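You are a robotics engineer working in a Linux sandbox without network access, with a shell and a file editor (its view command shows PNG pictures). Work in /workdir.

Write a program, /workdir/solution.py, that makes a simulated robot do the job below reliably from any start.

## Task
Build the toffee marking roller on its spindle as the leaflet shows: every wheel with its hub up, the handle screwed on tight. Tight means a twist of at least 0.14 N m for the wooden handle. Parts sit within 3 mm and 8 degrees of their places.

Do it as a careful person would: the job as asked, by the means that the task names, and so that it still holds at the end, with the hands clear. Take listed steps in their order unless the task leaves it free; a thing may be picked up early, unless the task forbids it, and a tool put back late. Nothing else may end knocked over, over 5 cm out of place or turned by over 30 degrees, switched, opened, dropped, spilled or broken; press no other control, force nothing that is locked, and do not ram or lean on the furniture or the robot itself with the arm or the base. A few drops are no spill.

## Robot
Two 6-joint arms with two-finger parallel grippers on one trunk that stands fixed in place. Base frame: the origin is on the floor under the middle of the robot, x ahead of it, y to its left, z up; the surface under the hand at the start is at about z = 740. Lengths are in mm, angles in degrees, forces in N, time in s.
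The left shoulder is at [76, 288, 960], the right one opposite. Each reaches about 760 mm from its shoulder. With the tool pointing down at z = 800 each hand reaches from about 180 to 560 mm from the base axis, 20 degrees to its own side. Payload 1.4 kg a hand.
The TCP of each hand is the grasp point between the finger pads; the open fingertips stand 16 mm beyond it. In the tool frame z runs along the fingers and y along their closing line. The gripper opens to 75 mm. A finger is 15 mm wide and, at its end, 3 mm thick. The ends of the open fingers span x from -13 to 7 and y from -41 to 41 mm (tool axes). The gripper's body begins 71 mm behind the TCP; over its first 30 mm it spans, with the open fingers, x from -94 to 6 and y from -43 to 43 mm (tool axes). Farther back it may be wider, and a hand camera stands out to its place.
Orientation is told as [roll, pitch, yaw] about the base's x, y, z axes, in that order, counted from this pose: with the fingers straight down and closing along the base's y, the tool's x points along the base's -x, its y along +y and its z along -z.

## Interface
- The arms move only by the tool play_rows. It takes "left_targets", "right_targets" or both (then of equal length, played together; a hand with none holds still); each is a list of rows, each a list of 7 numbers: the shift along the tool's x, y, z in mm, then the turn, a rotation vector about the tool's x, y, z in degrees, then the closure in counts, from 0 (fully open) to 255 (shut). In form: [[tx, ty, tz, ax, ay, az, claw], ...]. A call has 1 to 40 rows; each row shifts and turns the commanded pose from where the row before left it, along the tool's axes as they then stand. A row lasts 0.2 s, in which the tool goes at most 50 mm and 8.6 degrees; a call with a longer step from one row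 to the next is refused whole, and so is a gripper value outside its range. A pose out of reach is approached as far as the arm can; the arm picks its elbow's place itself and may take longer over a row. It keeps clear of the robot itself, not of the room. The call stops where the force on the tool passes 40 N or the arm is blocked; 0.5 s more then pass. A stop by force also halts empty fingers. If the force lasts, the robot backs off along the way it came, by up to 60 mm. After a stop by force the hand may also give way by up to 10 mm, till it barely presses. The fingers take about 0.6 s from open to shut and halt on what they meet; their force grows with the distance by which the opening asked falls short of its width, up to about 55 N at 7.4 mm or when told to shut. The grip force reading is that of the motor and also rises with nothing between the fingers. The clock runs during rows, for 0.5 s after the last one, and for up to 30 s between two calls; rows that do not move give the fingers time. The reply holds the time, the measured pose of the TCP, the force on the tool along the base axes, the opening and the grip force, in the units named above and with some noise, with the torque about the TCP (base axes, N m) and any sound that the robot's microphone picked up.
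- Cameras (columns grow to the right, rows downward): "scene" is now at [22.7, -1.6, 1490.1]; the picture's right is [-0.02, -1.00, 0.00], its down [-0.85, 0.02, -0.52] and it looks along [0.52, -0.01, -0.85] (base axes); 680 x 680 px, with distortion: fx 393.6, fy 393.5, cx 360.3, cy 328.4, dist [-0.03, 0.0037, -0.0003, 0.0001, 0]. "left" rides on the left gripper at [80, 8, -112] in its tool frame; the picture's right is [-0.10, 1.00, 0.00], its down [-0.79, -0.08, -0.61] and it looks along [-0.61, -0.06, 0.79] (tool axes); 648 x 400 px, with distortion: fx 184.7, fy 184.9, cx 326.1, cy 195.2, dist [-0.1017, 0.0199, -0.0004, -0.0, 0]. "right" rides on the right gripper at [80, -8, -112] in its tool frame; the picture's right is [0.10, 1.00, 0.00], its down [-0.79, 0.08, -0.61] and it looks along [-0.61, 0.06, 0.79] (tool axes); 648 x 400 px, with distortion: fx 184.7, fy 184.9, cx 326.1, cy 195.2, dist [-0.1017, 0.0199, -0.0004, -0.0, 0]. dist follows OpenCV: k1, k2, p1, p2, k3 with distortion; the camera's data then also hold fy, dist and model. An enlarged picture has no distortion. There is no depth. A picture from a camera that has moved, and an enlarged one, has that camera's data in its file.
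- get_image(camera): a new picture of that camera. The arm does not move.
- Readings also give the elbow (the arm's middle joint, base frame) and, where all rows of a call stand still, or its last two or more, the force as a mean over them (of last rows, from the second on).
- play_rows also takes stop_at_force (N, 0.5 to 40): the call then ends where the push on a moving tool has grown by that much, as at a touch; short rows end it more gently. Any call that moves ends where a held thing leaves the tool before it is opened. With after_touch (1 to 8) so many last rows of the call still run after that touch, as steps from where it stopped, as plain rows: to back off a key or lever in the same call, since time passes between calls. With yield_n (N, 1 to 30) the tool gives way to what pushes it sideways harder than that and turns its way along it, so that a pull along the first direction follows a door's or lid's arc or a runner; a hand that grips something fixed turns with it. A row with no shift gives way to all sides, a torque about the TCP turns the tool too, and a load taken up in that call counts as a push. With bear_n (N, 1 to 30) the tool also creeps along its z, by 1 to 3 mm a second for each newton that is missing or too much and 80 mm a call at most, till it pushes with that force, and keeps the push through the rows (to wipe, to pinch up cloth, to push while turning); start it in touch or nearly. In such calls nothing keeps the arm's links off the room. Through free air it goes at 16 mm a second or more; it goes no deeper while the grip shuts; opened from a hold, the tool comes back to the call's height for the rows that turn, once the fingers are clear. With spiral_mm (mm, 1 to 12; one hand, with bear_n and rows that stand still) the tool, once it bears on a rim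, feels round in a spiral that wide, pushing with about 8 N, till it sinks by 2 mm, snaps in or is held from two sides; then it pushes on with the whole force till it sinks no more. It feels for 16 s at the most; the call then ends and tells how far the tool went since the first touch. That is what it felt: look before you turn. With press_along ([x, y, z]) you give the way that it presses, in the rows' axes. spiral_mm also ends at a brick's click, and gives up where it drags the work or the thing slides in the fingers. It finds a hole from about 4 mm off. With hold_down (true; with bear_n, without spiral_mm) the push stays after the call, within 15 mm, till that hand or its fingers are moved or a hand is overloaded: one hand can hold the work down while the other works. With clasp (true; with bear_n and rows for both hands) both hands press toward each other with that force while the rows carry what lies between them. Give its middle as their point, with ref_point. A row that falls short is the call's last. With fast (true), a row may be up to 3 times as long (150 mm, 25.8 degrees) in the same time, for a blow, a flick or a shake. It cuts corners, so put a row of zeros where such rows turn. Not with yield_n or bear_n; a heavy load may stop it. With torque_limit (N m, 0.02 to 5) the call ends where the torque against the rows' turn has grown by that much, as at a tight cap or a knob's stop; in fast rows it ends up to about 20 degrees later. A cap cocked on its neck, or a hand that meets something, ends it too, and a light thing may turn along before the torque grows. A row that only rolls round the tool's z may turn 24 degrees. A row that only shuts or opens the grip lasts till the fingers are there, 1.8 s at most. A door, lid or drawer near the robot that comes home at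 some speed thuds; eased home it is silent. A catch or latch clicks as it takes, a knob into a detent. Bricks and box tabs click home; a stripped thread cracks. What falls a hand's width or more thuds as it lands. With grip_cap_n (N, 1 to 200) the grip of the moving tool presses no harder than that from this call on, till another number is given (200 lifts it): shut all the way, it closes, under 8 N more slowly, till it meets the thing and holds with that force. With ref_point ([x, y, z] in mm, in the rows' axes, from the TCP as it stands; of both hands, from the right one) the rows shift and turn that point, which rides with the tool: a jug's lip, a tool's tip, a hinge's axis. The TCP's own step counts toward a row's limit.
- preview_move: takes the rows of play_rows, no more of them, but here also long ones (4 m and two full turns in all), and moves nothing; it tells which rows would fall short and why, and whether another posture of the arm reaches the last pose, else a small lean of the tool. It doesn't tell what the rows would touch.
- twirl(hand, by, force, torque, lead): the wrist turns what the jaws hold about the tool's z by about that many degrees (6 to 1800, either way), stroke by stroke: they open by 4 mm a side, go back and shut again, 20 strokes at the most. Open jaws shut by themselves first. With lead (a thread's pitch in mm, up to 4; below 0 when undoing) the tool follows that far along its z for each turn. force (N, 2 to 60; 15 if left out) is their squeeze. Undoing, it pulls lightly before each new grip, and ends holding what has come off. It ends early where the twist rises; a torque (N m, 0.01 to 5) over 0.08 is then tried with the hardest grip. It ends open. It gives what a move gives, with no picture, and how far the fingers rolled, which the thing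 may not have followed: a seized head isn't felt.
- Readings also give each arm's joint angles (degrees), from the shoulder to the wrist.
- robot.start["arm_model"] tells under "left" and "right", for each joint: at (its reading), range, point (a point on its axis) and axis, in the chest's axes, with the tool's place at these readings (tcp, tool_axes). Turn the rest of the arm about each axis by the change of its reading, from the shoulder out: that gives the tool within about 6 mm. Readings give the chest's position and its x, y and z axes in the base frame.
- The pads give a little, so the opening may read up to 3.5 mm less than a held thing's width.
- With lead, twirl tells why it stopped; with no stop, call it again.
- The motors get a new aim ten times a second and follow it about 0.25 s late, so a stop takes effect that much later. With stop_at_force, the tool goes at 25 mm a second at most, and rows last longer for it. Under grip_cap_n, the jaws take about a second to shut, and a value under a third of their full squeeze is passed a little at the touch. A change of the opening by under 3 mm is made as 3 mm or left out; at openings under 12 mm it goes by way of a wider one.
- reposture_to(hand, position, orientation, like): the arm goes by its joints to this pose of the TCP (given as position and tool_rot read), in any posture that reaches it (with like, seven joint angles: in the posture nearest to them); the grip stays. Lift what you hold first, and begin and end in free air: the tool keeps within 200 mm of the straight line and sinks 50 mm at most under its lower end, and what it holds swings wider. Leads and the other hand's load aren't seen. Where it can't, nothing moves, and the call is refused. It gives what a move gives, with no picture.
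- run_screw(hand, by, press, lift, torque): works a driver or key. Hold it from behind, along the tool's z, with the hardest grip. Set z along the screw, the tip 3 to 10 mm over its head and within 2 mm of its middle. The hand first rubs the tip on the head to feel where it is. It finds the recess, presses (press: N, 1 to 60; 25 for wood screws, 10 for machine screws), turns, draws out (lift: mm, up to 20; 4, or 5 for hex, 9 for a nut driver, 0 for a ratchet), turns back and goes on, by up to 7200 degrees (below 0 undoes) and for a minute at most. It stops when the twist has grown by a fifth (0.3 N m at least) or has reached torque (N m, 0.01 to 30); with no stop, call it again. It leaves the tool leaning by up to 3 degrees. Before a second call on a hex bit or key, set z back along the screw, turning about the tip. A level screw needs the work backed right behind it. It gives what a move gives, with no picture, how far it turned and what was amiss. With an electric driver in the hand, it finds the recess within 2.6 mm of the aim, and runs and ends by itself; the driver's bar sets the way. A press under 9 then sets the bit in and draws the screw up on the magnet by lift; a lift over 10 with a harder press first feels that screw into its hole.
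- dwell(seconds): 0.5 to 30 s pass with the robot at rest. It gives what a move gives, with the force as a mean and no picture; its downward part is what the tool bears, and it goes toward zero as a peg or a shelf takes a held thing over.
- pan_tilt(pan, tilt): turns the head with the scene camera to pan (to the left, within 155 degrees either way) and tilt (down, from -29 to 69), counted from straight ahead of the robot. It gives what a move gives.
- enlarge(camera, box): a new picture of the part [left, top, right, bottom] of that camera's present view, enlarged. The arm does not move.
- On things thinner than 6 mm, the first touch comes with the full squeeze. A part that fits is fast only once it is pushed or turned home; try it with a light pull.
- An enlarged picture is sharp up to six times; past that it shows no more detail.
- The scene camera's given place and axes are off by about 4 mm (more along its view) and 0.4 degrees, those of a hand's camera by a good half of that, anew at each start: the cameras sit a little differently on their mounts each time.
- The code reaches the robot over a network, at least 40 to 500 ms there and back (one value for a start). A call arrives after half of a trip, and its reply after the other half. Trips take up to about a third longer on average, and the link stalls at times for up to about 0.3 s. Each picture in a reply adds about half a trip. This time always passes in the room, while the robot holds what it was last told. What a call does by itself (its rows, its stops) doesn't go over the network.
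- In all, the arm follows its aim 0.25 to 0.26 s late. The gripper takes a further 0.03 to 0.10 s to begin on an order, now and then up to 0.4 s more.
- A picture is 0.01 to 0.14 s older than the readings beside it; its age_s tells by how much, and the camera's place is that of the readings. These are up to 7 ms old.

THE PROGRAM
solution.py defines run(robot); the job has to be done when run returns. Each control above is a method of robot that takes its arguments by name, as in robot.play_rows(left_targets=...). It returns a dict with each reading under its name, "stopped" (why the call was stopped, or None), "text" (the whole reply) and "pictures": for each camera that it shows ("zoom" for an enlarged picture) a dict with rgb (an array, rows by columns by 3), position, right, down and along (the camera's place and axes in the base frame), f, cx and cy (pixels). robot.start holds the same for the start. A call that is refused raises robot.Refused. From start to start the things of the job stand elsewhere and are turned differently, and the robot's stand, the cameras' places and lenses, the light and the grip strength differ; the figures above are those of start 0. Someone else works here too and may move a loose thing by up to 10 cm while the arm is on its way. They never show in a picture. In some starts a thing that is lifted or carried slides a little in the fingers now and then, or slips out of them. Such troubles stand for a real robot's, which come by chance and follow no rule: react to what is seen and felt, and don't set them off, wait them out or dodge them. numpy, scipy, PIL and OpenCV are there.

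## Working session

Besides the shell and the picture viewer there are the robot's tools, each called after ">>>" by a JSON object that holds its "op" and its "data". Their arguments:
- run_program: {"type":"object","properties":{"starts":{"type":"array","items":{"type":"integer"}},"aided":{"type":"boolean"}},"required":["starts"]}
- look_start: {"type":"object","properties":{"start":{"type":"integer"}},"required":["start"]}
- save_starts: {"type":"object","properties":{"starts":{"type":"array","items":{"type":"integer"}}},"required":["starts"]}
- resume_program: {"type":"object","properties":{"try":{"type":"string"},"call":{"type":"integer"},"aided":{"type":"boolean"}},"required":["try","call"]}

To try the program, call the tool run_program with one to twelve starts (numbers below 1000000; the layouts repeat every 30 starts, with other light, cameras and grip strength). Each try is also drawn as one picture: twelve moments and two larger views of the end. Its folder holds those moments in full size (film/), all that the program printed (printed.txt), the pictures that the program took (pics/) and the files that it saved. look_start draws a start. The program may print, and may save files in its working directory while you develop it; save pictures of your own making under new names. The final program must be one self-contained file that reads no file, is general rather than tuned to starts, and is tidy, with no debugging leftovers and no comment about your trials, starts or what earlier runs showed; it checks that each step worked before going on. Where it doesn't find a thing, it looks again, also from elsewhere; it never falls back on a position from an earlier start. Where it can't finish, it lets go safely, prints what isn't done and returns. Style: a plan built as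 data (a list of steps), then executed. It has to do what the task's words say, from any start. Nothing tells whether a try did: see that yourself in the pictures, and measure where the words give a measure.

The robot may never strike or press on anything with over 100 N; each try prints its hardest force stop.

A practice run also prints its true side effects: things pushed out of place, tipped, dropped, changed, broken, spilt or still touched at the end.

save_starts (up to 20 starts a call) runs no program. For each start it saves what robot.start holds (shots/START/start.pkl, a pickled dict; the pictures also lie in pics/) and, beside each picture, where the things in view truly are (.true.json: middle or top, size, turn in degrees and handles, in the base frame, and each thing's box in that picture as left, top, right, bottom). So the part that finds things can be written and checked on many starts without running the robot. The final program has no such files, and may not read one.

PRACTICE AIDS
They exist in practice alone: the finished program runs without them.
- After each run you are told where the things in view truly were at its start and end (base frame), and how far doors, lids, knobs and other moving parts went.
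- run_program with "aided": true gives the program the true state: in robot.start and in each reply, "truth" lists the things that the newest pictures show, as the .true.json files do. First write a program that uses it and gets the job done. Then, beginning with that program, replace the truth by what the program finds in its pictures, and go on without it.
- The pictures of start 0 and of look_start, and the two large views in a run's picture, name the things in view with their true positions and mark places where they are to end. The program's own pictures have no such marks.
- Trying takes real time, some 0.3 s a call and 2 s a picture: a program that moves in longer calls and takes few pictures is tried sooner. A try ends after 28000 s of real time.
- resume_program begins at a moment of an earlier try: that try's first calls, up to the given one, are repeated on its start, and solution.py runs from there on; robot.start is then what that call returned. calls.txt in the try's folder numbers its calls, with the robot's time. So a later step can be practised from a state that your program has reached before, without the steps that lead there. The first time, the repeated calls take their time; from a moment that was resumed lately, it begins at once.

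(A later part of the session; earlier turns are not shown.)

View /tmp/a.png

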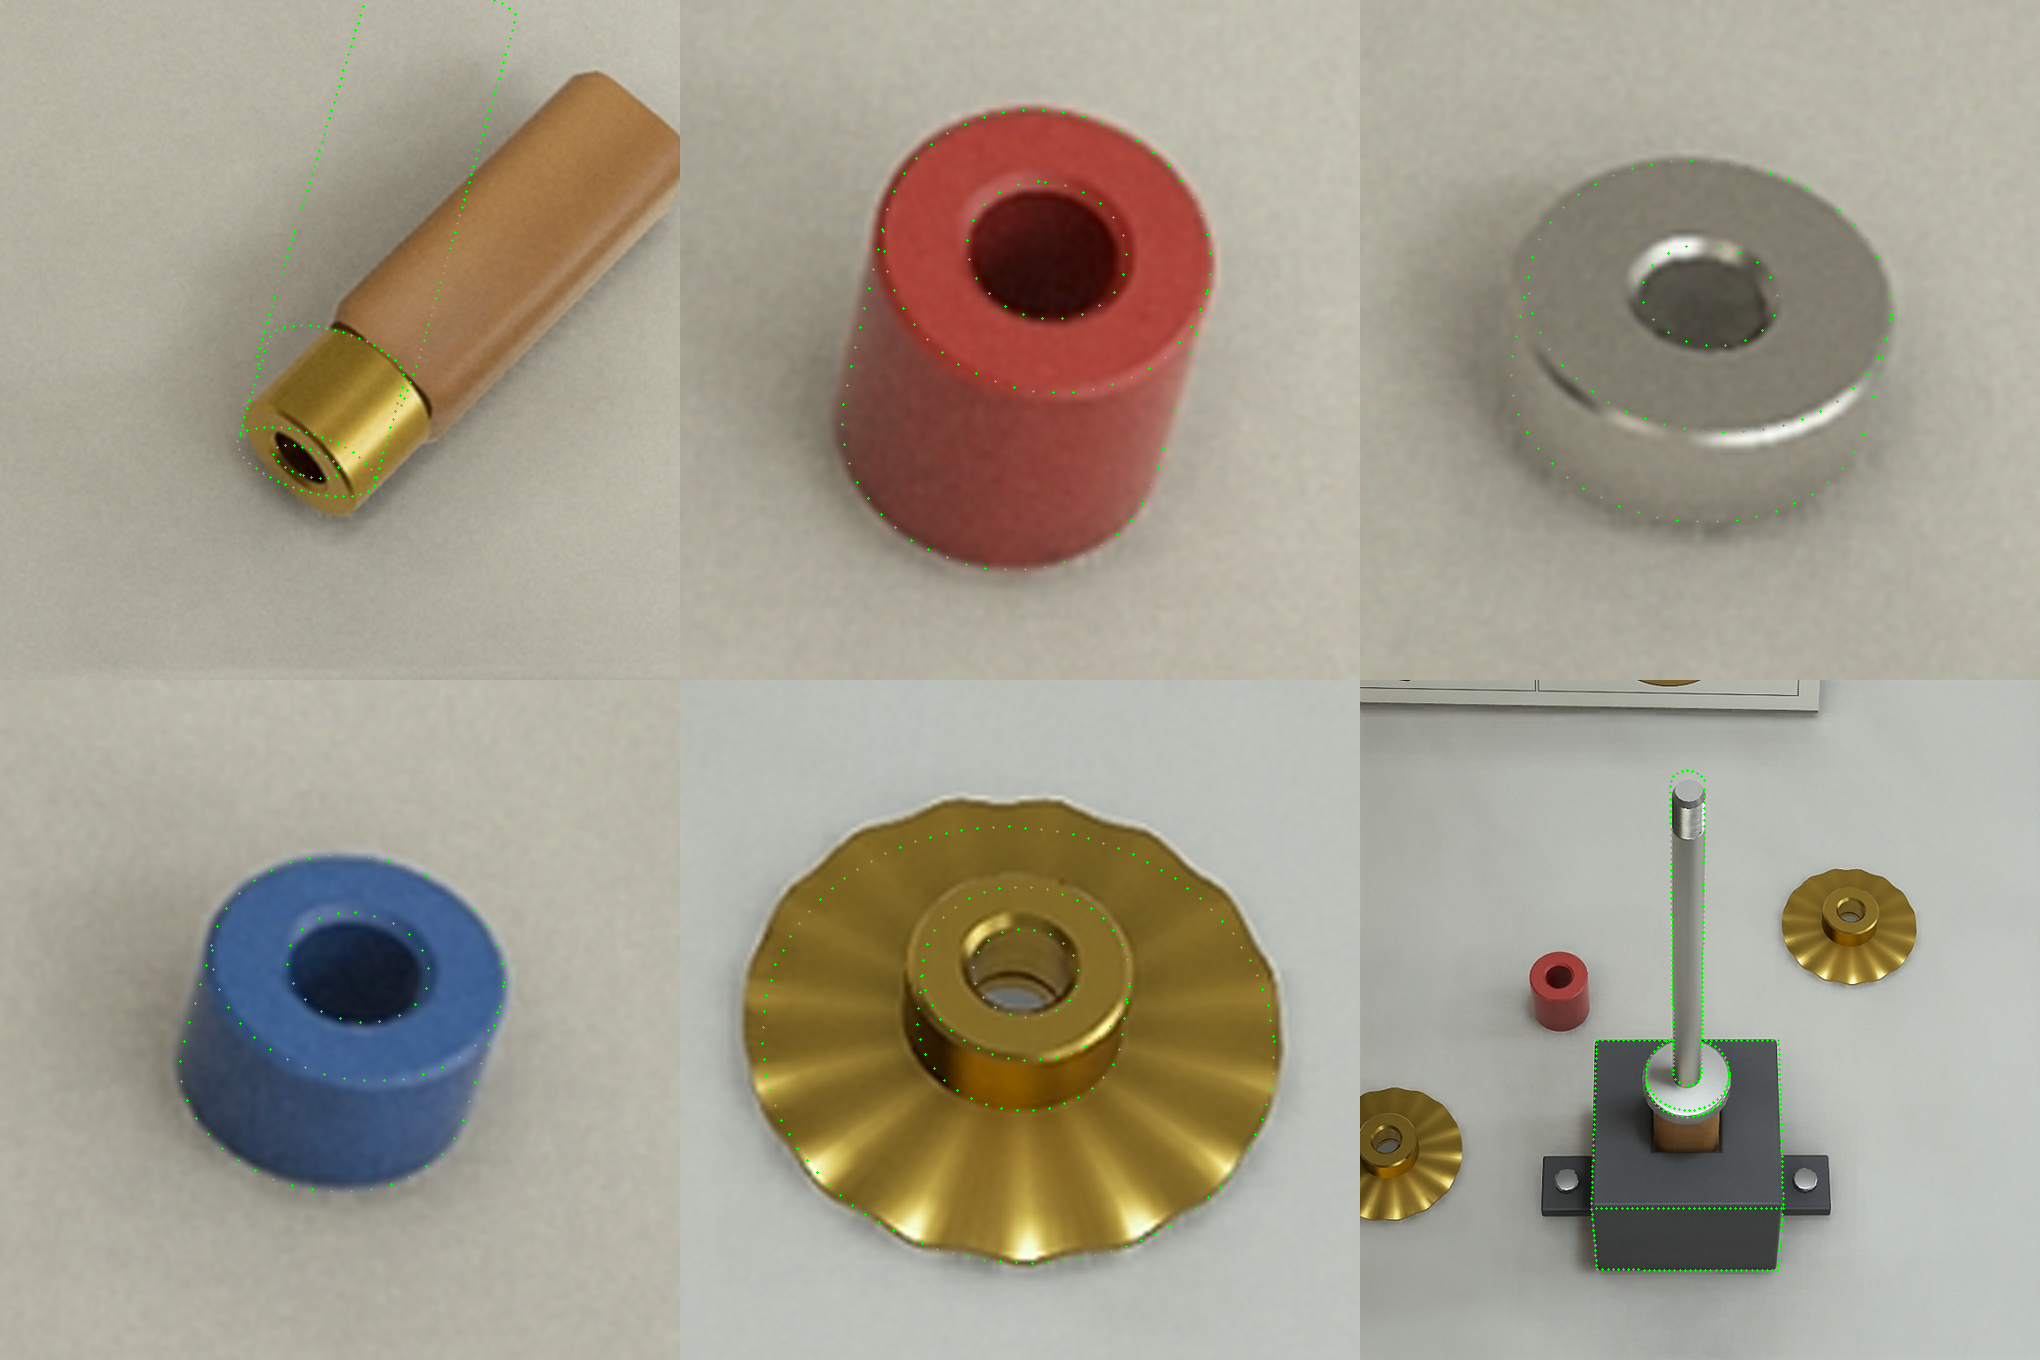

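```bash
cd /workdir; ls; ls dev; wc -l dev/*.py; cat dev/build.sh; cat dev/kin.py dev/mv.py dev/cam.py
```

```text
dev
pics
runs
shots
solution.py
start0
build.sh
cam.py
e1.py
e2.py
e3.py
e4.py
fit.py
kin.py
kin0.py
mv.py
plan.py
vis.py
   28 dev/cam.py
   20 dev/e1.py
   30 dev/e2.py
   16 dev/e3.py
   22 dev/e4.py
   97 dev/fit.py
   55 dev/kin.py
   19 dev/kin0.py
   59 dev/mv.py
  126 dev/plan.py
   90 dev/vis.py
  562 total
#!/bin/bash
# usage: build.sh a.py b.py ... -> solution.py (drops __main__ blocks and local imports)
python3 - "$@" <<'P'
import sys,re
out=''
for f in sys.argv[1:]:
    s=open('/workdir/dev/'+f).read()
    s=s.split("if __name__==")[0]
    s=re.sub(r'(?m)^from (kin|mv|cam|vis|plan) import \*\n','',s)
    out+=s+'\n'
open('/workdir/solution.py','w').write(out)
P
import numpy as np, math
from scipy.spatial.transform import Rotation as Rot
SIDE={'left':1,'right':-1}
DOWN=np.diag([-1.,1.,-1.])
def Rz(a): a=math.radians(a);c,s=math.cos(a),math.sin(a);return np.array([[c,-s,0],[s,c,0],[0,0,1.]])
def Ry(a): a=math.radians(a);c,s=math.cos(a),math.sin(a);return np.array([[c,0,s],[0,1.,0],[-s,0,c]])
def Rx(a): a=math.radians(a);c,s=math.cos(a),math.sin(a);return np.array([[1.,0,0],[0,c,-s],[0,s,c]])
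def tool(az,tilt): return Rz(az)@Ry(-tilt)@DOWN
def rpy2R(r): return Rz(r[2])@Ry(r[1])@Rx(r[0])@DOWN
L1=264.;L2=math.hypot(245,60);A2=math.degrees(math.atan2(60,245))
LO=np.array([-148,-88,2,-88,2,-118.]);HI=np.array([173,118,175,88,178,118.])
def fk(hand,q):
    m=-SIDE[hand]
    R=Rz(m*q[0]);p=np.array([60,300.*SIDE[hand],960])+R@[20,0,0];P=[p]
    R=R@Ry(q[1]);p=p+R@[0,0,264];P.append(p)
    R=R@Ry(q[2]-90);p=p+R@[245,0,60];P.append(p)
    R=R@Ry(q[3]-90);p=p+R@[0,0,-74];P.append(p)
    R=R@Rx(-m*(q[4]-90))@Rz(-m*q[5]);p=p+R@[-44,0,-166.3]
    return p,R@DOWN,P
def ik(hand,p,R):
    m=-SIDE[hand]
    w=p+R@[-44,0,-166.3]-[60,300.*SIDE[hand],960]
    az=math.degrees(math.atan2(w[1],w[0]))
    Rl=Rz(-az)@R@DOWN
    z=-Rl[:,2]
    pitch=math.degrees(math.atan2(-z[0],-z[2]))
    M=Ry(-pitch)@Rl
    a=math.degrees(math.atan2(-M[1,2],M[2,2]));b=math.degrees(math.atan2(-M[0,1],M[0,0]))
    r=math.hypot(w[0],w[1])-20+74*math.sin(math.radians(pitch));h=w[2]+74*math.cos(math.radians(pitch))
    d=math.hypot(r,h)
    if d>L1+L2 or d<20: return None
    bend=math.degrees(math.acos((d*d-L1*L1-L2*L2)/(2*L1*L2)))
    q2=math.degrees(math.atan2(r,h))-math.degrees(math.atan2(L2*math.sin(math.radians(bend)),L1+L2*math.cos(math.radians(bend))))
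    q3=bend+A2
    return np.array([m*az,q2,q3,pitch+180-q2-q3,90-m*a,-m*b])
def margin(q):
    if q is None: return -99
    return min((q-LO).min(),(HI-q).min(),q[2]-A2)
if __name__=='__main__':
    import pickle
    np.set_printoptions(precision=1,suppress=True,linewidth=200)
    for i in (0,4,10,29):
        s=pickle.load(open(f'../shots/{i}/start.pkl','rb'))
        for h in('left','right'):
            q=np.delete(s[h+'_joint angles'],2)
            p,R,P=fk(h,q)
            print(p-s[h+'_position'],np.degrees(Rot.from_matrix(R@rpy2R(s[h+'_tool_rot']).T).as_rotvec()),ik(h,p,R)-q)
    for sp in [(380,0),(430,50),(480,0),(530,-50),(480,50),(580,-100),(580,0)]:
      for h in ('right','left'):
        az0=math.degrees(math.atan2(sp[1]-300*SIDE[h],sp[0]-60))
        out=[]
        for da in (-60,-45,-30,-15,0,15,30,45,60):
            ok=[t for t in range(-90,120) if margin(ik(h,np.array([*sp,1035.]),tool(az0+da,t)))>15]
            out.append((min(ok),max(ok)) if ok else None)
        print(sp,h,round(az0),out)
from kin import *
import pickle, time, cv2
np.set_printoptions(precision=1,suppress=True,linewidth=200)
def rv(R): return np.degrees(Rot.from_matrix(R).as_rotvec())
def vr(v): return Rot.from_rotvec(np.radians(v)).as_matrix()
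class Bot:
    def __init__(s,robot):
        s.r=robot;s.last=robot.start;s.claw={'left':0,'right':0};s.log=[]
    def call(s,name,**k):
        r=getattr(s.r,name)(**k)
        if 'left_position' in r: s.last=r
        s.log.append((name,k,{a:b for a,b in r.items() if a!='pictures'},{c:{a:b for a,b in p.items() if a!='rgb'} for c,p in r.get('pictures',{}).items()}))
        return r
    def save(s): pickle.dump(s.log,open('log.pkl','wb'))
    def pose(s,h): return np.array(s.last[h+'_position']),rpy2R(s.last[h+'_tool_rot'])
    def rows(s,h,p0,R0,p,R,step=30,dstep=6,n=None):
        w=rv(R0.T@R);n=n or max(1,int(np.ceil(max(np.linalg.norm(p-p0)/step,np.linalg.norm(w)/dstep))))
        return [[*((R0@vr(w*i/n)).T@(p-p0)/n).tolist(),*(w/n).tolist(),s.claw[h]] for i in range(n)]
    def go(s,h,p,R,step=30,**k):
        p0,R0=s.pose(h)
        r=s.call('play_rows',**{h+'_targets':s.rows(h,p0,R0,np.array(p,float),R,step)},**k)
        p1,R1=s.pose(h)
        print('go',h,np.array(p),'err',p1-p,rv(R1@R.T),r['stopped'],'F',r[h+'_ft_force'],r['time'],list(r['pictures']))
        return r
    def shift(s,h,d,n=1,still=0,**k):
        p0,R0=s.pose(h)
        r=s.call('play_rows',**{h+'_targets':s.rows(h,p0,R0,p0+d,R0,n=n)+[[0]*6+[s.claw[h]]]*still},**k)
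        p1,R1=s.pose(h)
        print('shift',h,np.array(d),'got',p1-p0,rv(R1@R0.T),r['stopped'],'F',r[h+'_ft_force'],r['time'],'p',p1)
        return r
    def grip(s,h,c,**k):
        s.claw[h]=c
        r=s.call('play_rows',**{h+'_targets':[[0]*6+[c]]},**k)
        print('grip',h,c,r[h+'_width'],r[h+'_finger_force'],r['time'])
        return r
def px(cam,P):
    d=np.array(P,float)-cam['position']
    x,y=(d@cam['right'])/(d@cam['along']),(d@cam['down'])/(d@cam['along'])
    if 'dist' in cam:
        k=cam['dist'];r2=x*x+y*y;g=1+k[0]*r2+k[1]*r2*r2;x,y=x*g,y*g
    return np.array([cam['cx']+cam['f']*x, cam['cy']+cam['f']*y])
def R2rpy(R): return Rot.from_matrix(R@DOWN).as_euler('xyz',degrees=True)
class Arm:
    def __init__(s,b,h): s.b=b;s.h=h;s.cmd=None
    @property
    def q(s): return np.delete(s.b.last[s.h+'_joint angles'],2)
    def repost(s,p,R):
        r=s.b.call('reposture_to',hand=s.h,position=list(map(float,p)),orientation=R2rpy(R).tolist())
        s.cmd=(np.array(p,float),R);return r
    def path(s,poses,step=30,dstep=6,still=0,**k):
        rows=[]
        for p,R in poses:
            rows+=s.b.rows(s.h,*s.cmd,np.array(p,float),R,step,dstep);s.cmd=(np.array(p,float),R)
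        rows+=[[0]*6+[s.b.claw[s.h]]]*still
        while rows:
            r=s.b.call('play_rows',**{s.h+'_targets':rows[:40]},**k);rows=rows[40:]
        return r
    def qc(s): return ik(s.h,*s.cmd)
    def goq(s,qs,**k): return s.path([fk(s.h,q)[:2] for q in qs],**k)
from mv import *
import json,glob
def loadcam(path):
    c=json.load(open(path+'.json'))
    c={k:(np.array(v) if isinstance(v,list) else v) for k,v in c.items()}
    c['rgb']=cv2.imread(path+'.png')[:,:,::-1].copy();return c
def camR(c): return np.array([c['right'],c['down'],c['along']]).T
def proj(c,P):
    d=(np.asarray(P,float)-c['position'])@camR(c)
    xy=d[...,:2]/d[...,2:]
    if 'dist' in c:
        k=c['dist'];r2=(xy**2).sum(-1,keepdims=True);xy=xy*(1+k[0]*r2+k[1]*r2*r2)
    return xy*[c['f'],c.get('fy',c['f'])]+[c['cx'],c['cy']]
def ray(c,uv):
    xy0=(np.asarray(uv,float)-[c['cx'],c['cy']])/[c['f'],c.get('fy',c['f'])];xy=xy0
    if 'dist' in c:
        k=c['dist']
        for _ in range(20):
            r2=(xy**2).sum(-1,keepdims=True);xy=xy0/(1+k[0]*r2+k[1]*r2*r2)
    return np.concatenate([xy,np.ones_like(xy[...,:1])],-1)@camR(c).T
def onz(c,uv,z):
    d=ray(c,uv);return c['position']+d*((z-c['position'][2])/d[...,2:])
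def start(i): return pickle.load(open(f'/workdir/shots/{i}/start.pkl','rb'))
def truth(i):
    th={}
    for f in glob.glob(f'/workdir/shots/{i}/pics/*.true.json'):
        for t in json.load(open(f))['things']: th[(t['name'],tuple(t['centre']))]=t
    return list(th.values())
```

```bash
cd /workdir; cat dev/plan.py dev/vis.py
```

```text
from kin import *
from mv import *
TABLE=740.
def hand_balls(hand,opening):
    h=opening/2;b=[]
    for s in(-1,1):
        for x,z,r in((-3,9,6),(-6,-4,8),(-8,-20,11),(-28,-20,10),(-2,-42,15),(-28,-42,16),(-54,-44,16),(-80,-54,16)):
            b.append((x,s*(h+.75*r),z,r))
        b+= [(x,s*40,-78,22) for x in(-16,-44,-72)]
    b+=[(x,0,-84,22) for x in(-14,-44,-74)]
    b+=[(-44,0,-110,36),(-44,0,-140,36),(-82,0,-108,22)]
    y=8*SIDE[hand]
    b+=[(x,y,-122,8) for x in(0,15,30,45,60)]+[(89,y,-123,19)]
    return np.array(b,float)
def body(hand,q,opening,held=None):
    p,R,(sh,el,w5,w6)=fk(hand,q)
    hb=hand_balls(hand,opening)
    if held is not None: hb=np.vstack([hb,held])
    n=Rz(-SIDE[hand]*q[0])[:,1];out=np.cross(w6-w5,n)/74
    arm=[(sh+(el-sh)*t,46) for t in(.4,.6,.8)]+[(el,58)]+[(el+(w5-el)*t,48-10*t) for t in(.2,.4,.6,.8)]+[(w5,44),(w6,40),(w6+55*out,42),(w5+30*out,40)]
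    return np.vstack([hb[:,:3]@R.T+p,[a for a,_ in arm]]),np.r_[hb[:,3],[r for _,r in arm]]
def box_dist(P,lo,hi):
    d=np.maximum(np.asarray(lo)-P,P-np.asarray(hi))
    return np.linalg.norm(np.maximum(d,0),axis=-1)+np.minimum(d.max(-1),0)
class Room:
    def __init__(s,S):
        s.S=np.array(S[:2],float);x,y=s.S
        s.boxes=[((x-35,y-35,0),(x+35,y+35,796)),((x-14,y-58,0),(x+14,y+58,750)),
                 ((x-325,y+455,0),(x+900,y+2000,2500)),((x-390,y+490,0),(x,y+560,2500)),
                 ((x+60,y-2000,0),(x+900,y-470,930)),((x+470,-2000,0),(3000,2000,2500)),
                 ((x+190,y-70,0),(x+400,y+430,1060)),((-60,-60,0),(60,60,1600))]
        s.posts=[(x,y,6,1010),(x,y,17,836)]
        s.parts=[]
    def gap(s,P,r,table=True):
        d=np.min([box_dist(P,lo,hi) for lo,hi in s.boxes],axis=0)
        for x,y,rad,top in s.posts+s.parts:
            a=np.hypot(P[:,0]-x,P[:,1]-y)-rad;b=P[:,2]-top
            d=np.minimum(d,np.hypot(np.maximum(a,0),np.maximum(b,0))+np.minimum(np.maximum(a,b),0))
        if table: d=np.minimum(d,P[:,2]-TABLE)
        return (d-r).min()
def line(hand,q0,p1,R1,step=12,dstep=3):
    p0,R0,_=fk(hand,q0);w=rv(R1@R0.T)
    n=max(1,int(np.ceil(max(np.linalg.norm(p1-p0)/step,np.linalg.norm(w)/dstep))));qs=[];prev=q0
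    for i in range(1,n+1):
        q=ik(hand,p0+(p1-p0)*i/n,vr(w*i/n)@R0)
        if margin(q)<min(2,margin(q0)-.1) or abs(q-prev).max()>14: return None
        qs.append(q);prev=q
    return qs
def jline(q0,q1):
    n=max(1,int(np.ceil(abs(q1-q0).max()/2.5)));return [q0+(q1-q0)*i/n for i in range(1,n+1)]
def route(hand,q0,q1,gap,want=20):
    g0,g1=gap(q0),gap(q1);p0,p1=fk(hand,q0)[0],fk(hand,q1)[0]
    def ok(qs):
        if qs is None: return False
        for q in qs[::2][::-1]:
            p=fk(hand,q)[0]
            if gap(q)<min(want,g0-1+.15*np.linalg.norm(p-p0),g1-1+.15*np.linalg.norm(p-p1)): return False
        return True
    def seg(a,b):
        for qs in(line(hand,a,*fk(hand,b)[:2]),jline(a,b)):
            if ok(qs): return qs
    d=seg(q0,q1)
    if d: return d
    rng=np.random.default_rng(0);c=[]
    for i in range(400):
        q=q0+(q1-q0)*rng.uniform(0,1)+rng.normal(size=6)*[15,18,18,18,18,18]*rng.uniform(.3,1.5)
        if margin(q)>4 and gap(q)>want: c.append(q)
    c.sort(key=lambda q:np.linalg.norm(q-q0)+np.linalg.norm(q-q1))
    A=[];B=[]
    for q in c[:120]:
        a,b=seg(q0,q),seg(q,q1)
        if a and b: return a+b
        if a:A.append((q,a))
        if b:B.append((q,b))
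    for qa,a in A[:10]:
        for qb,b in B[:10]:
            m=seg(qa,qb)
            if m: return a+m+b
BAND=np.array([.45,1.2,.9,1.2,1.4,1.1])
class JArm:
    def __init__(s,b,h): s.b=b;s.h=h;s.cmd=None;s.room=None;s.held=None
    @property
    def q(s): return ik(s.h,*s.b.pose(s.h))
    @property
    def opening(s): return s.b.last[s.h+'_width']
    def sync(s,q=None):
        q=s.q if q is None else q
        p,R,_=fk(s.h,q);s.b.call('reposture_to',hand=s.h,position=p.tolist(),orientation=R2rpy(R).tolist());s.cmd=q.copy()
    def send(s,qs,still=0,**k):
        rows=[];p0,R0,_=fk(s.h,s.cmd)
        for q in qs:
            p,R,_=fk(s.h,q);rows+=s.b.rows(s.h,p0,R0,p,R,48,8.4);p0,R0=p,R
        s.cmd=np.array(qs[-1]);rows+=[[0]*6+[s.b.claw[s.h]]]*still
        while rows:
            r=s.b.call('play_rows',**{s.h+'_targets':rows[:40]},**k);rows=rows[40:]
            if r['stopped']: print('STOPPED',r['text']);break
        return r
    def follow(s,qs,skip=2,still=2,**k):
        qs=[s.q]+list(qs);out=[];lead=np.clip(s.cmd-qs[0],-BAND,BAND)
        for a,b in zip(qs,qs[1:]):
            lead=np.clip(lead+(b-a)*6,-BAND,BAND);out.append(b+lead)
        out=out[::-1][::skip][::-1]
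        return s.send(out,still,**k)
    def gap(s,q):
        P,r=body(s.h,q,s.opening,s.held);g=s.room.gap(P,r)
        o=s.other;Po,ro=body(o.h,o.q,o.opening,o.held)
        return min(g,(np.linalg.norm(P[:,None]-Po,axis=2)-r[:,None]-ro).min()-10)
    def goto(s,p,R):
        q1=ik(s.h,np.array(p,float),R)
        if margin(q1)<3 or s.gap(q1)<3: print('unreachable',p,q1,None if q1 is None else s.gap(q1));return False
        qs=route(s.h,s.q,q1,s.gap)
        if qs is None: print('no route');return False
        s.follow(qs);return True
    def park(s):
        s.b.grip(s.h,255)
        q=ik(s.h,np.array([190,SIDE[s.h]*285.,970]),tool(-SIDE[s.h]*6,12));s.follow(jline(s.q,q))
def setup(robot):
    b=Bot(robot);A={h:JArm(b,h) for h in SIDE}
    A['left'].other=A['right'];A['right'].other=A['left']
    for a in A.values(): a.sync();a.park()
    b.call('pan_tilt',pan=0,tilt=55)
    T=b.call('get_image',camera='scene')['truth']
    S=[t for t in T if 'spindle' in t['name']][0]['centre']
    room=Room(S);room.parts=[(*t['centre'][:2],max(t['size'])/2 if 'handle' in t['name'] else t['size'][0]/2,t['foot_top_z'][1]) for t in T if 'foot_top_z' in t and 'spindle' not in t['name']]
    for a in A.values(): a.room=room
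    return b,A,room,T
from cam import *
from scipy.optimize import least_squares
PROFILE={'wheel':[(28.5,0),(28.5,1.5),(11,4),(11,14)],'red':[(12,0),(12,26)],'blue':[(12,0),(12,14)],'collar':[(15.5,0),(15.5,11)]}
def solve(res,x,step,n_prior=0,rounds=8):
    x=np.array(x,float);step=np.broadcast_to(step,x.shape)
    for i in range(rounds):
        r=res(x);J=np.array([(res(x+d)-r)/h for d,h in zip(np.diag(step),step)]).T
        w=1/(1+(r/2)**2) if i>1 else np.ones(len(r))
        if n_prior: w[-n_prior:]=1
        H=J.T@(J*w[:,None]);x=x-np.linalg.solve(H,J.T@(w*r))
    return x,res(x),np.linalg.inv(H)
def kind(name):
    for k in('wheel','red','blue','collar','handle','spindle'):
        if k in name: return k
def balance(rgb):
    f=rgb.astype(np.float32)+1
    v=f.mean(2);s=(f.max(2)-f.min(2))/f.max(2)
    m=(v>np.percentile(v,45))&(s<.35)&(f.max(2)<250)
    w=np.median(f[m]/v[m][:,None],axis=0)
    return w*np.median(v[m])
def classes(rgb,white=None):
    w=balance(rgb) if white is None else white
    f=cv2.GaussianBlur(rgb.astype(np.float32)/w.astype(np.float32),(0,0),.7)
    H,S,V=cv2.split(cv2.cvtColor(f,cv2.COLOR_RGB2HSV))
    C=S*V;ok=(S>.33)&(C>.08)
    return {'wheel':ok&(H>35)&(H<62),'wood':ok&(H>15)&(H<=35),'red':ok&((H<12)|(H>335)),'blue':ok&(H>195)&(H<240)}
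def rings(kind_,n=32):
    a=np.arange(n)*2*np.pi/n
    return np.vstack([np.c_[r*np.cos(a),r*np.sin(a),np.full(n,z)] for r,z in PROFILE[kind_]])
def hull_moments(uv):
    m=cv2.moments(cv2.convexHull(uv.astype(np.float32)));return np.array([m['m10']/m['m00'],m['m01']/m['m00']]),m['m00']
def blobs(mask,least=12):
    mask=cv2.morphologyEx(mask.astype(np.uint8),cv2.MORPH_CLOSE,np.ones((3,3)))
    out=[]
    for c in cv2.findContours(mask,cv2.RETR_EXTERNAL,cv2.CHAIN_APPROX_NONE)[0]:
        if cv2.contourArea(c)>=least:
            c=c[:,0].astype(np.float32);out.append(hull_moments(np.vstack([c+d for d in((.5,0),(-.5,0),(0,.5),(0,-.5))])))
    return out
def moved(c,x,pivot):
    R=vr(x[:3]);d=dict(c);d['position']=pivot+R@(c['position']-pivot)+x[3:]
    for k in('right','down','along'): d[k]=R@c[k]
    return d
def fitpose(c,marks,pivot):
    cl=classes(c['rgb']);B={k:blobs(cl[k]) for k in('wheel','red','blue')}
    marks=[(k,P) for k,P in marks if (P-c['position'])@c['along']>.35*np.linalg.norm(P-c['position'])]
    def pred(cc): return [hull_moments(proj(cc,rings(k)+P)) for k,P in marks]
    def match(cc,tol):
        out=[]
        for i,((k,P),(u,a)) in enumerate(zip(marks,pred(cc))):
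            cand=[(np.linalg.norm(u-b),b) for b,ab in B[k] if .75<ab/a<1.5]
            if cand:
                d,b=min(cand,key=lambda t:t[0])
                if d<tol: out.append((i,b,d))
        return out
    best=None
    for (k,P),(u,a) in zip(marks,pred(c)):
        for b,ab in B[k]:
            if np.linalg.norm(u-b)<45 and .6<ab/a<1.7:
                r0,r1=ray(c,b),ray(c,u);w=np.degrees(np.cross(r0/np.linalg.norm(r0),r1/np.linalg.norm(r1)))
                x=np.r_[w,0,0,0];x[3:]=c['position']-moved(c,x,pivot)['position']
                m=match(moved(c,x,pivot),14);sc=sum(14-d for _,_,d in m)
                if best is None or sc>best[0]: best=(sc,x)
    if best is None: return None
    x=best[1]
    for tol in(14,6,3):
        m=match(moved(c,x,pivot),tol)
        if len(m)<3: return None
        def res(x):
            cc=moved(c,x,pivot)
            return np.r_[np.concatenate([hull_moments(proj(cc,rings(marks[i][0])+marks[i][1]))[0]-b for i,b,_ in m])/.6,x[:3]/6,x[3:]/15]
        r=least_squares(res,x,loss='soft_l1',diff_step=None,x_scale=[1,1,1,4,4,4],jac=lambda x:np.array([(res(x+d)-res(x-d))/.2 for d in np.eye(6)*.1]).T);x=r.x
    return x,len(m),np.sqrt(np.diag(np.linalg.inv(r.jac.T@r.jac)))
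def runpics(run):
    log=pickle.load(open(run+'/log.pkl','rb'));fs=[f[:-4] for f in sorted(glob.glob(run+'/pics/*.png')) if '/000_' not in f];out=[];last=None
    for n,k,r,p in log:
        if 'left_position' in r: last=r
        if p: out.append((fs[len(out)],k,last,r))
    return out
if __name__=='__main__':
    import sys
    for run,st in (('007_start0',0),('007_start9',9)):
      marks=[(kind(t['name']),np.array([*t['centre'][:2],740.])) for t in truth(st) if kind(t['name']) in('wheel','red','blue')]
      for f,k,r,_ in runpics('/workdir/runs/'+run):
        h=k['camera']
        if h=='scene': continue
        c=loadcam(f);p=np.array(r[h+'_position']);R=rpy2R(r[h+'_tool_rot']);q=ik(h,p,R)
        o=fitpose(c,marks,p)
        if o and o[1]>=4:
            Ra=Rz(-SIDE[h]*q[0])
            print(st,h,q.round(),'rot(arm)',Ra.T@o[0][:3],'rot(tool)',R.T@o[0][:3],'pos',Ra.T@o[0][3:],o[1],o[2][[0,3]])
```

```bash
cd /workdir; cat dev/fit.py dev/e4.py; nproc; free -g
```

```text
from vis import *
from scipy.spatial import ConvexHull
from scipy.ndimage import map_coordinates
EYE=np.eye(3)
def circle(r,z,n=36):
    a=np.arange(n)*2*np.pi/n
    return np.c_[r*np.cos(a),r*np.sin(a),np.full(n,z)]
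def square(half,fillet,z):
    c=circle(fillet,z,16)@Rz(11.25).T
    return c+np.sign(c)*[half-fillet,half-fillet,0]
class Solid:
    def __init__(s,*rings):
        s.pts=np.vstack(rings).astype(float);s.planes=np.unique(ConvexHull(s.pts).equations.round(5),axis=0)
    def hides(s,X,eye,grow):
        A,b=s.planes[:,:3],s.planes[:,3]
        den=(eye-X)@A.T;den=np.where(abs(den)<1e-9,1e-9,den);t=(grow-X@A.T-b)/den
        return np.where(den<0,t,0).max(1).clip(0)<np.where(den>0,t,1).min(1).clip(None,1)
def lathe(*prof): return Solid(*[circle(r,z) for r,z in prof])
def cuboid(xs,ys,zs): return Solid([[x,y,z] for x in xs for y in ys for z in zs])
class Shape:
    def __init__(s,solids,rims=(),lines=()):
        s.solids=solids;s.rims=rims;s.lines=lines;s.pts=np.vstack([o.pts for o in solids])
    def edges(s,c,R,p,screens=(),spacing=4):
        "points on the visible outline in the shape's frame, and the picture normals there"
        eye=R.T@(c['position']-p);pr=lambda X:proj(c,X@R.T+p);A=[];B=[]
        for o in s.solids:
            h=o.pts[cv2.convexHull(pr(o.pts).astype(np.float32),returnPoints=False)[:,0]];A.append(h);B.append(np.roll(h,-1,0))
        for r,z,up,whole in s.rims:
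            if (eye[2]-z)*up>0:
                h=circle(r,z);keep=np.full(len(h),True) if whole else h[:,:2]@eye[:2]>r*r
                A.append(h[keep]);B.append(np.roll(h,-1,0)[keep])
        for a,b in s.lines: A.append([a]);B.append([b])
        A,B=np.vstack(A),np.vstack(B);d=pr(B)-pr(A);L=np.linalg.norm(d,axis=1)+1e-9;cum=np.r_[0,np.cumsum(L)]
        at=np.arange(.5,cum[-1],max(spacing,cum[-1]/400));i=np.searchsorted(cum,at)-1
        X=A[i]+(B-A)[i]*((at-cum[i])/L[i])[:,None];n=d[i][:,::-1]*[1,-1]/L[i][:,None]
        uv=pr(X);h,w=c['rgb'].shape[:2]
        ok=(uv>3).all(1)&(uv<[w-4,h-4]).all(1);total=ok.copy()|True
        for o in s.solids:
            hid=o.hides(X,eye,-.25);ok&=~hid;total&=~hid
        W=X@R.T+p
        for o,Ro,po,grow in screens: ok&=~o.hides((W-po)@Ro,Ro.T@(c['position']-po),grow)
        return X[ok],n[ok],ok.sum()/max(1,total.sum())
def gradients(c,sigma=1.0):
    if 'grad' not in c:
        f=cv2.GaussianBlur(c['rgb'].astype(np.float32),(0,0),sigma)
        gx,gy=cv2.Sobel(f,-1,1,0)/8,cv2.Sobel(f,-1,0,1)/8
        c['grad']=np.dstack([(gx*gx).mean(2),(gx*gy).mean(2),(gy*gy).mean(2)])
        c['noise']=float(np.sqrt(np.percentile(c['grad'][...,0]+c['grad'][...,2],30)))
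    return c['grad']
def across(c,uv,n):
    "edge strength across the normals n at the pixels uv (points by trials by 2)"
    g=cv2.remap(gradients(c),uv[...,0].astype(np.float32),uv[...,1].astype(np.float32),cv2.INTER_CUBIC)
    nx,ny=n[:,:1],n[:,1:]
    a=g[...,0]*nx*nx+2*g[...,1]*nx*ny+g[...,2]*ny*ny
    return np.sqrt(np.maximum(a-1.5*(g[...,0]+g[...,2]-a),0))
def firm(c,g): return g*g/(g*g+max(2.5,3*c['noise'])**2)
def slide(c,uv,n,reach,step=1.):
    "the picture shift that lays the outline best on edges"
    r=np.arange(-reach,reach+step/2,step);S=np.stack(np.meshgrid(r,r),-1).reshape(-1,2)
    k=max(1,len(uv)//90);uv,n=uv[::k],n[::k]
    sc=np.concatenate([firm(c,across(c,uv[:,None]+s,n)).mean(0) for s in np.array_split(S,len(S)//20000+1)])
    return S[sc.argmax()],sc.max()
def snap(c,uv,n,reach):
    t=np.arange(-reach,reach+.01,.5);g=across(c,uv[:,None]+t[:,None]*n[:,None],n)
    peak=np.zeros_like(g,bool);peak[:,1:-1]=(g[:,1:-1]>=g[:,:-2])&(g[:,1:-1]>g[:,2:])
    val=np.sqrt(g)*firm(c,g)*peak/(1+(t/reach)**2*2);j=val.argmax(1).clip(1,len(t)-2);i=np.arange(len(g))
    a,b,d=g[i,j-1],g[i,j],g[i,j+1]
    off=t[j]+.25*(a-d)/np.minimum(a-2*b+d,-1e-6)
    return np.where(peak[i,j],off,0),firm(c,b)*peak[i,j]
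def refine(views,shape,place,sigma,reaches=(5,3,2,2),x=None,screens=()):
    "fits the parameters of place(x)->(R,p), each with prior sigma about 0; gives x, share of the outline on edges, share in sight, covariance"
    sigma=np.array(sigma,float);x=np.zeros(len(sigma)) if x is None else np.array(x,float);H=np.diag(sigma**-2);score=seen=0
    for reach in reaches:
        R,p=place(x);Js=[];es=[];ws=[];seen=0
        for c in views:
            X,n,part=shape.edges(c,R,p,screens);seen=max(seen,part)
            if len(X)<6: continue
            uv=proj(c,X@R.T+p);e,w=snap(c,uv,n,reach);J=[]
            for d in np.eye(len(x))*.05:
                R2,p2=place(x+d);J.append(((proj(c,X@R2.T+p2)-uv)*n).sum(1)/.05)
            Js.append(np.array(J).T);es.append(e);ws.append(w)
        if not Js: return x,0,0,np.diag(sigma**2)
        J,e,w=np.vstack(Js),np.concatenate(es),np.concatenate(ws);dx=np.zeros(len(x))
        for _ in range(5):
            u=w/(1+((e-J@dx)/(.3*reach))**2)/1.5**2
            H=J.T@(J*u[:,None])+np.diag(sigma**-2);dx=np.linalg.solve(H,J.T@(u*e)-x/sigma**2)
        x=x+dx;score=np.mean(w*np.exp(-.5*((e-J@dx)/1.2)**2))
    return x,score,seen,np.linalg.inv(H)
def draw(im,c,shape,R,p,screens=(),col=(0,255,0),k=1,o=(0,0)):
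    X,n,_=shape.edges(c,R,p,screens)
    for u in ((proj(c,X@R.T+p)-o)+.5)*k-.5: cv2.circle(im,(int(round(u[0])),int(round(u[1]))),1 if k>1 else 0,col,-1)
def ring(r,h): return Shape([lathe((r,0),(r,h))],[(r,h,1,False),(5.6,h,1,True),(r,0,-1,False),(5.6,0,-1,True)])
SHAPES={'red':ring(11.5,26),'blue':ring(11.5,14),'collar':ring(15,11),
 'wheel':Shape([lathe((27.5,0),(27.5,1),(11,4)),lathe((11,4),(11,14))],[(11,14,1,False),(5.6,14,1,True),(5.6,0,-1,True)]),
 'handle':Shape([lathe((11,0),(11,18)),Solid(square(12,4,18),square(12,4,82))],[(11,0,-1,False),(5.2,0,-1,True)])}
STAND=Shape([cuboid((-35,35),(-35,35),(0,56)),lathe((15,89),(15,94)),lathe((5,94),(5,268.5),(3.5,270))],[(15,94,1,False)],[((-35,-35,56),(-35,35,56))])
def lying(yaw): return Rz(yaw)@Ry(90)
def zoom(b,name,cam,P):
    uv=proj(cam,P);lo,hi=uv.min(0),uv.max(0);h,w=cam['rgb'].shape[:2]
    return b.call('enlarge',camera=name,box=[int(max(0,lo[0])),int(max(0,lo[1])),int(min(w,hi[0])),int(min(h,hi[1]))])['pictures']['zoom']
def find_block(c):
    X,Y=np.meshgrid(np.arange(200,800,4.),np.arange(-300,300,4.),indexing='ij')
    uv=proj(c,np.stack([X,Y,X*0+790],-1)).astype(np.float32)
    g=cv2.remap(cv2.blur(c['rgb'].mean(2).astype(np.float32),(3,3)),uv[...,0],uv[...,1],cv2.INTER_LINEAR)
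    inner=cv2.blur(g,(15,15));side=cv2.blur(g,(5,15))
    sc=np.minimum(np.roll(side,20,1),np.roll(side,-20,1))/(inner+5)
    i=np.unravel_index(sc.argmax(),sc.shape);return np.array([X[i],Y[i]]),sc[i]
def run(robot):
    b=Bot(robot);A={h:JArm(b,h) for h in SIDE}
    for a in A.values(): a.sync();a.park()
    b.call('pan_tilt',pan=0,tilt=55)
    c=b.call('get_image',camera='scene')['pictures']['scene']
    S,sc=find_block(c);print(S,sc)
    box=lambda xs,ys,zs:np.array([[S[0]+x,S[1]+y,z] for x in xs for y in ys for z in zs])
    zoom(b,'scene',c,box((-260,330),(-30,440),(740,)))
    zoom(b,'scene',c,box((-260,330),(-440,30),(740,)))
    zoom(b,'scene',c,box((-50,50),(-60,60),(740,1020)))
    zoom(b,'scene',c,box((170,400),(-100,450),(740,1030)))
    b.save()
2
               total        used        free      shared  buff/cache   available
Mem:               3           0           3           0           0           3
Swap:              0           0           0
```

View /workdir/start0/pics/000_scene.png

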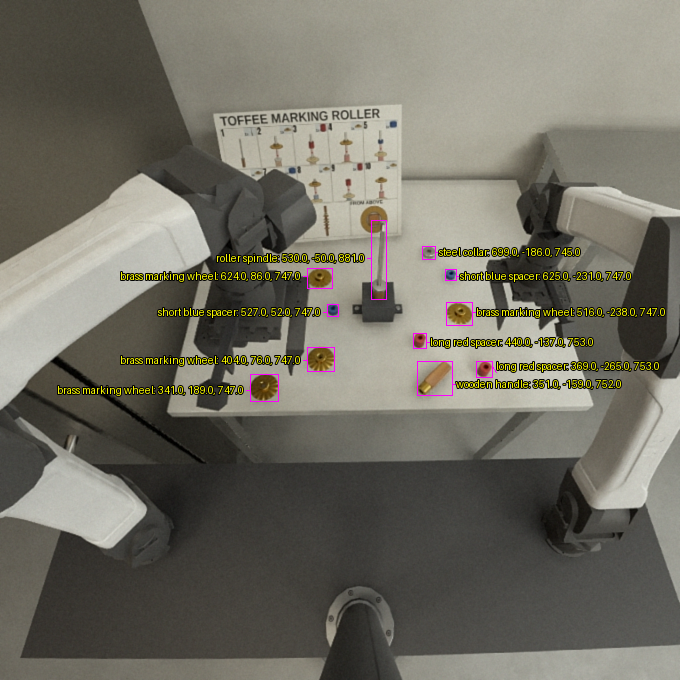

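```bash
cd /workdir; ls runs runs/008_start1 runs/008_start1/pics; cat shots/0/pics/000_scene.true.json | head -c 3000; cat runs/008_start1/printed.txt | head -50
```

```text
runs:
002_start1
004_start0
005_start0
006_start0
007_start0
007_start16
007_start9
008_start1
008_start11
008_start14
008_start16
008_start18
008_start2
008_start22
008_start29
008_start5
008_start9

runs/008_start1:
calls.txt
film
film.png
log.pkl
pics
printed.txt
solution.py

runs/008_start1/pics:
000_left.json
000_left.png
000_right.json
000_right.png
000_scene.json
000_scene.png
010_scene.json
010_scene.png
011_zoom.json
011_zoom.png
012_zoom.json
012_zoom.png
013_zoom.json
013_zoom.png
014_zoom.json
014_zoom.png
{"time_s": 0.0, "things": [{"name": "brass marking wheel", "centre": [404.0, 76.0, 747.0], "size": [58.0, 55.0, 14.0], "yaw": -44.0, "tilt": 0, "foot_top_z": [740.0, 754.0], "box": [307, 347, 334, 371]}, {"name": "long red spacer", "centre": [369.0, -265.0, 753.0], "size": [24.0, 23.0, 26.0], "yaw": -95.0, "tilt": 0, "foot_top_z": [740.0, 766.0], "box": [476, 361, 492, 377]}, {"name": "brass marking wheel", "centre": [341.0, 189.0, 747.0], "size": [58.0, 55.0, 14.0], "yaw": 127.0, "tilt": 0, "foot_top_z": [740.0, 754.0], "box": [250, 374, 278, 401]}, {"name": "short blue spacer", "centre": [625.0, -231.0, 747.0], "size": [24.0, 23.0, 14.0], "yaw": -19.0, "tilt": 0, "foot_top_z": [740.0, 754.0], "box": [445, 269, 456, 280]}, {"name": "brass marking wheel", "centre": [516.0, -238.0, 747.0], "size": [58.0, 55.0, 14.0], "yaw": -44.0, "tilt": 0, "foot_top_z": [740.0, 754.0], "box": [446, 302, 472, 325]}, {"name": "short blue spacer", "centre": [527.0, 52.0, 747.0], "size": [24.0, 23.0, 14.0], "yaw": -118.0, "tilt": 0, "foot_top_z": [740.0, 754.0], "box": [327, 304, 338, 316]}, {"name": "brass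 marking wheel", "centre": [565.0, 231.0, 747.0], "size": [58.0, 55.0, 14.0], "yaw": 149.0, "tilt": 0, "foot_top_z": [740.0, 754.0]}, {"name": "long red spacer", "centre": [440.0, -137.0, 753.0], "size": [24.0, 23.0, 26.0], "yaw": -33.0, "tilt": 0, "foot_top_z": [740.0, 766.0], "box": [413, 333, 426, 348]}, {"name": "brass marking wheel", "centre": [624.0, 86.0, 747.0], "size": [58.0, 55.0, 14.0], "yaw": 55.0, "tilt": 0, "foot_top_z": [740.0, 754.0], "box": [307, 268, 332, 288]}, {"name": "steel collar", "centre": [699.0, -186.0, 745.0], "size": [32.0, 30.0, 11.0], "yaw": -147.0, "tilt": 0, "foot_top_z": [740.0, 751.0], "box": [422, 246, 435, 259]}, {"name": "wooden handle", "centre": [351.0, -159.0, 752.0], "size": [24.0, 24.0, 82.0], "yaw": 133.0, "tilt": 90, "foot_top_z": [740.0, 764.0], "box": [417, 361, 452, 395]}, {"name": "roller spindle", "centre": [530.0, -50.0, 881.0], "size": [32.0, 32.0, 258.0], "yaw": -90.0, "tilt": 0, "foot_top_z": [752.0, 1010.0], "box": [371, 220, 386, 299]}]}grip left 255 0.0 39.9 2.1
grip right 255 0.0 40.2 7.6
[496. -48.] 2.338551
```

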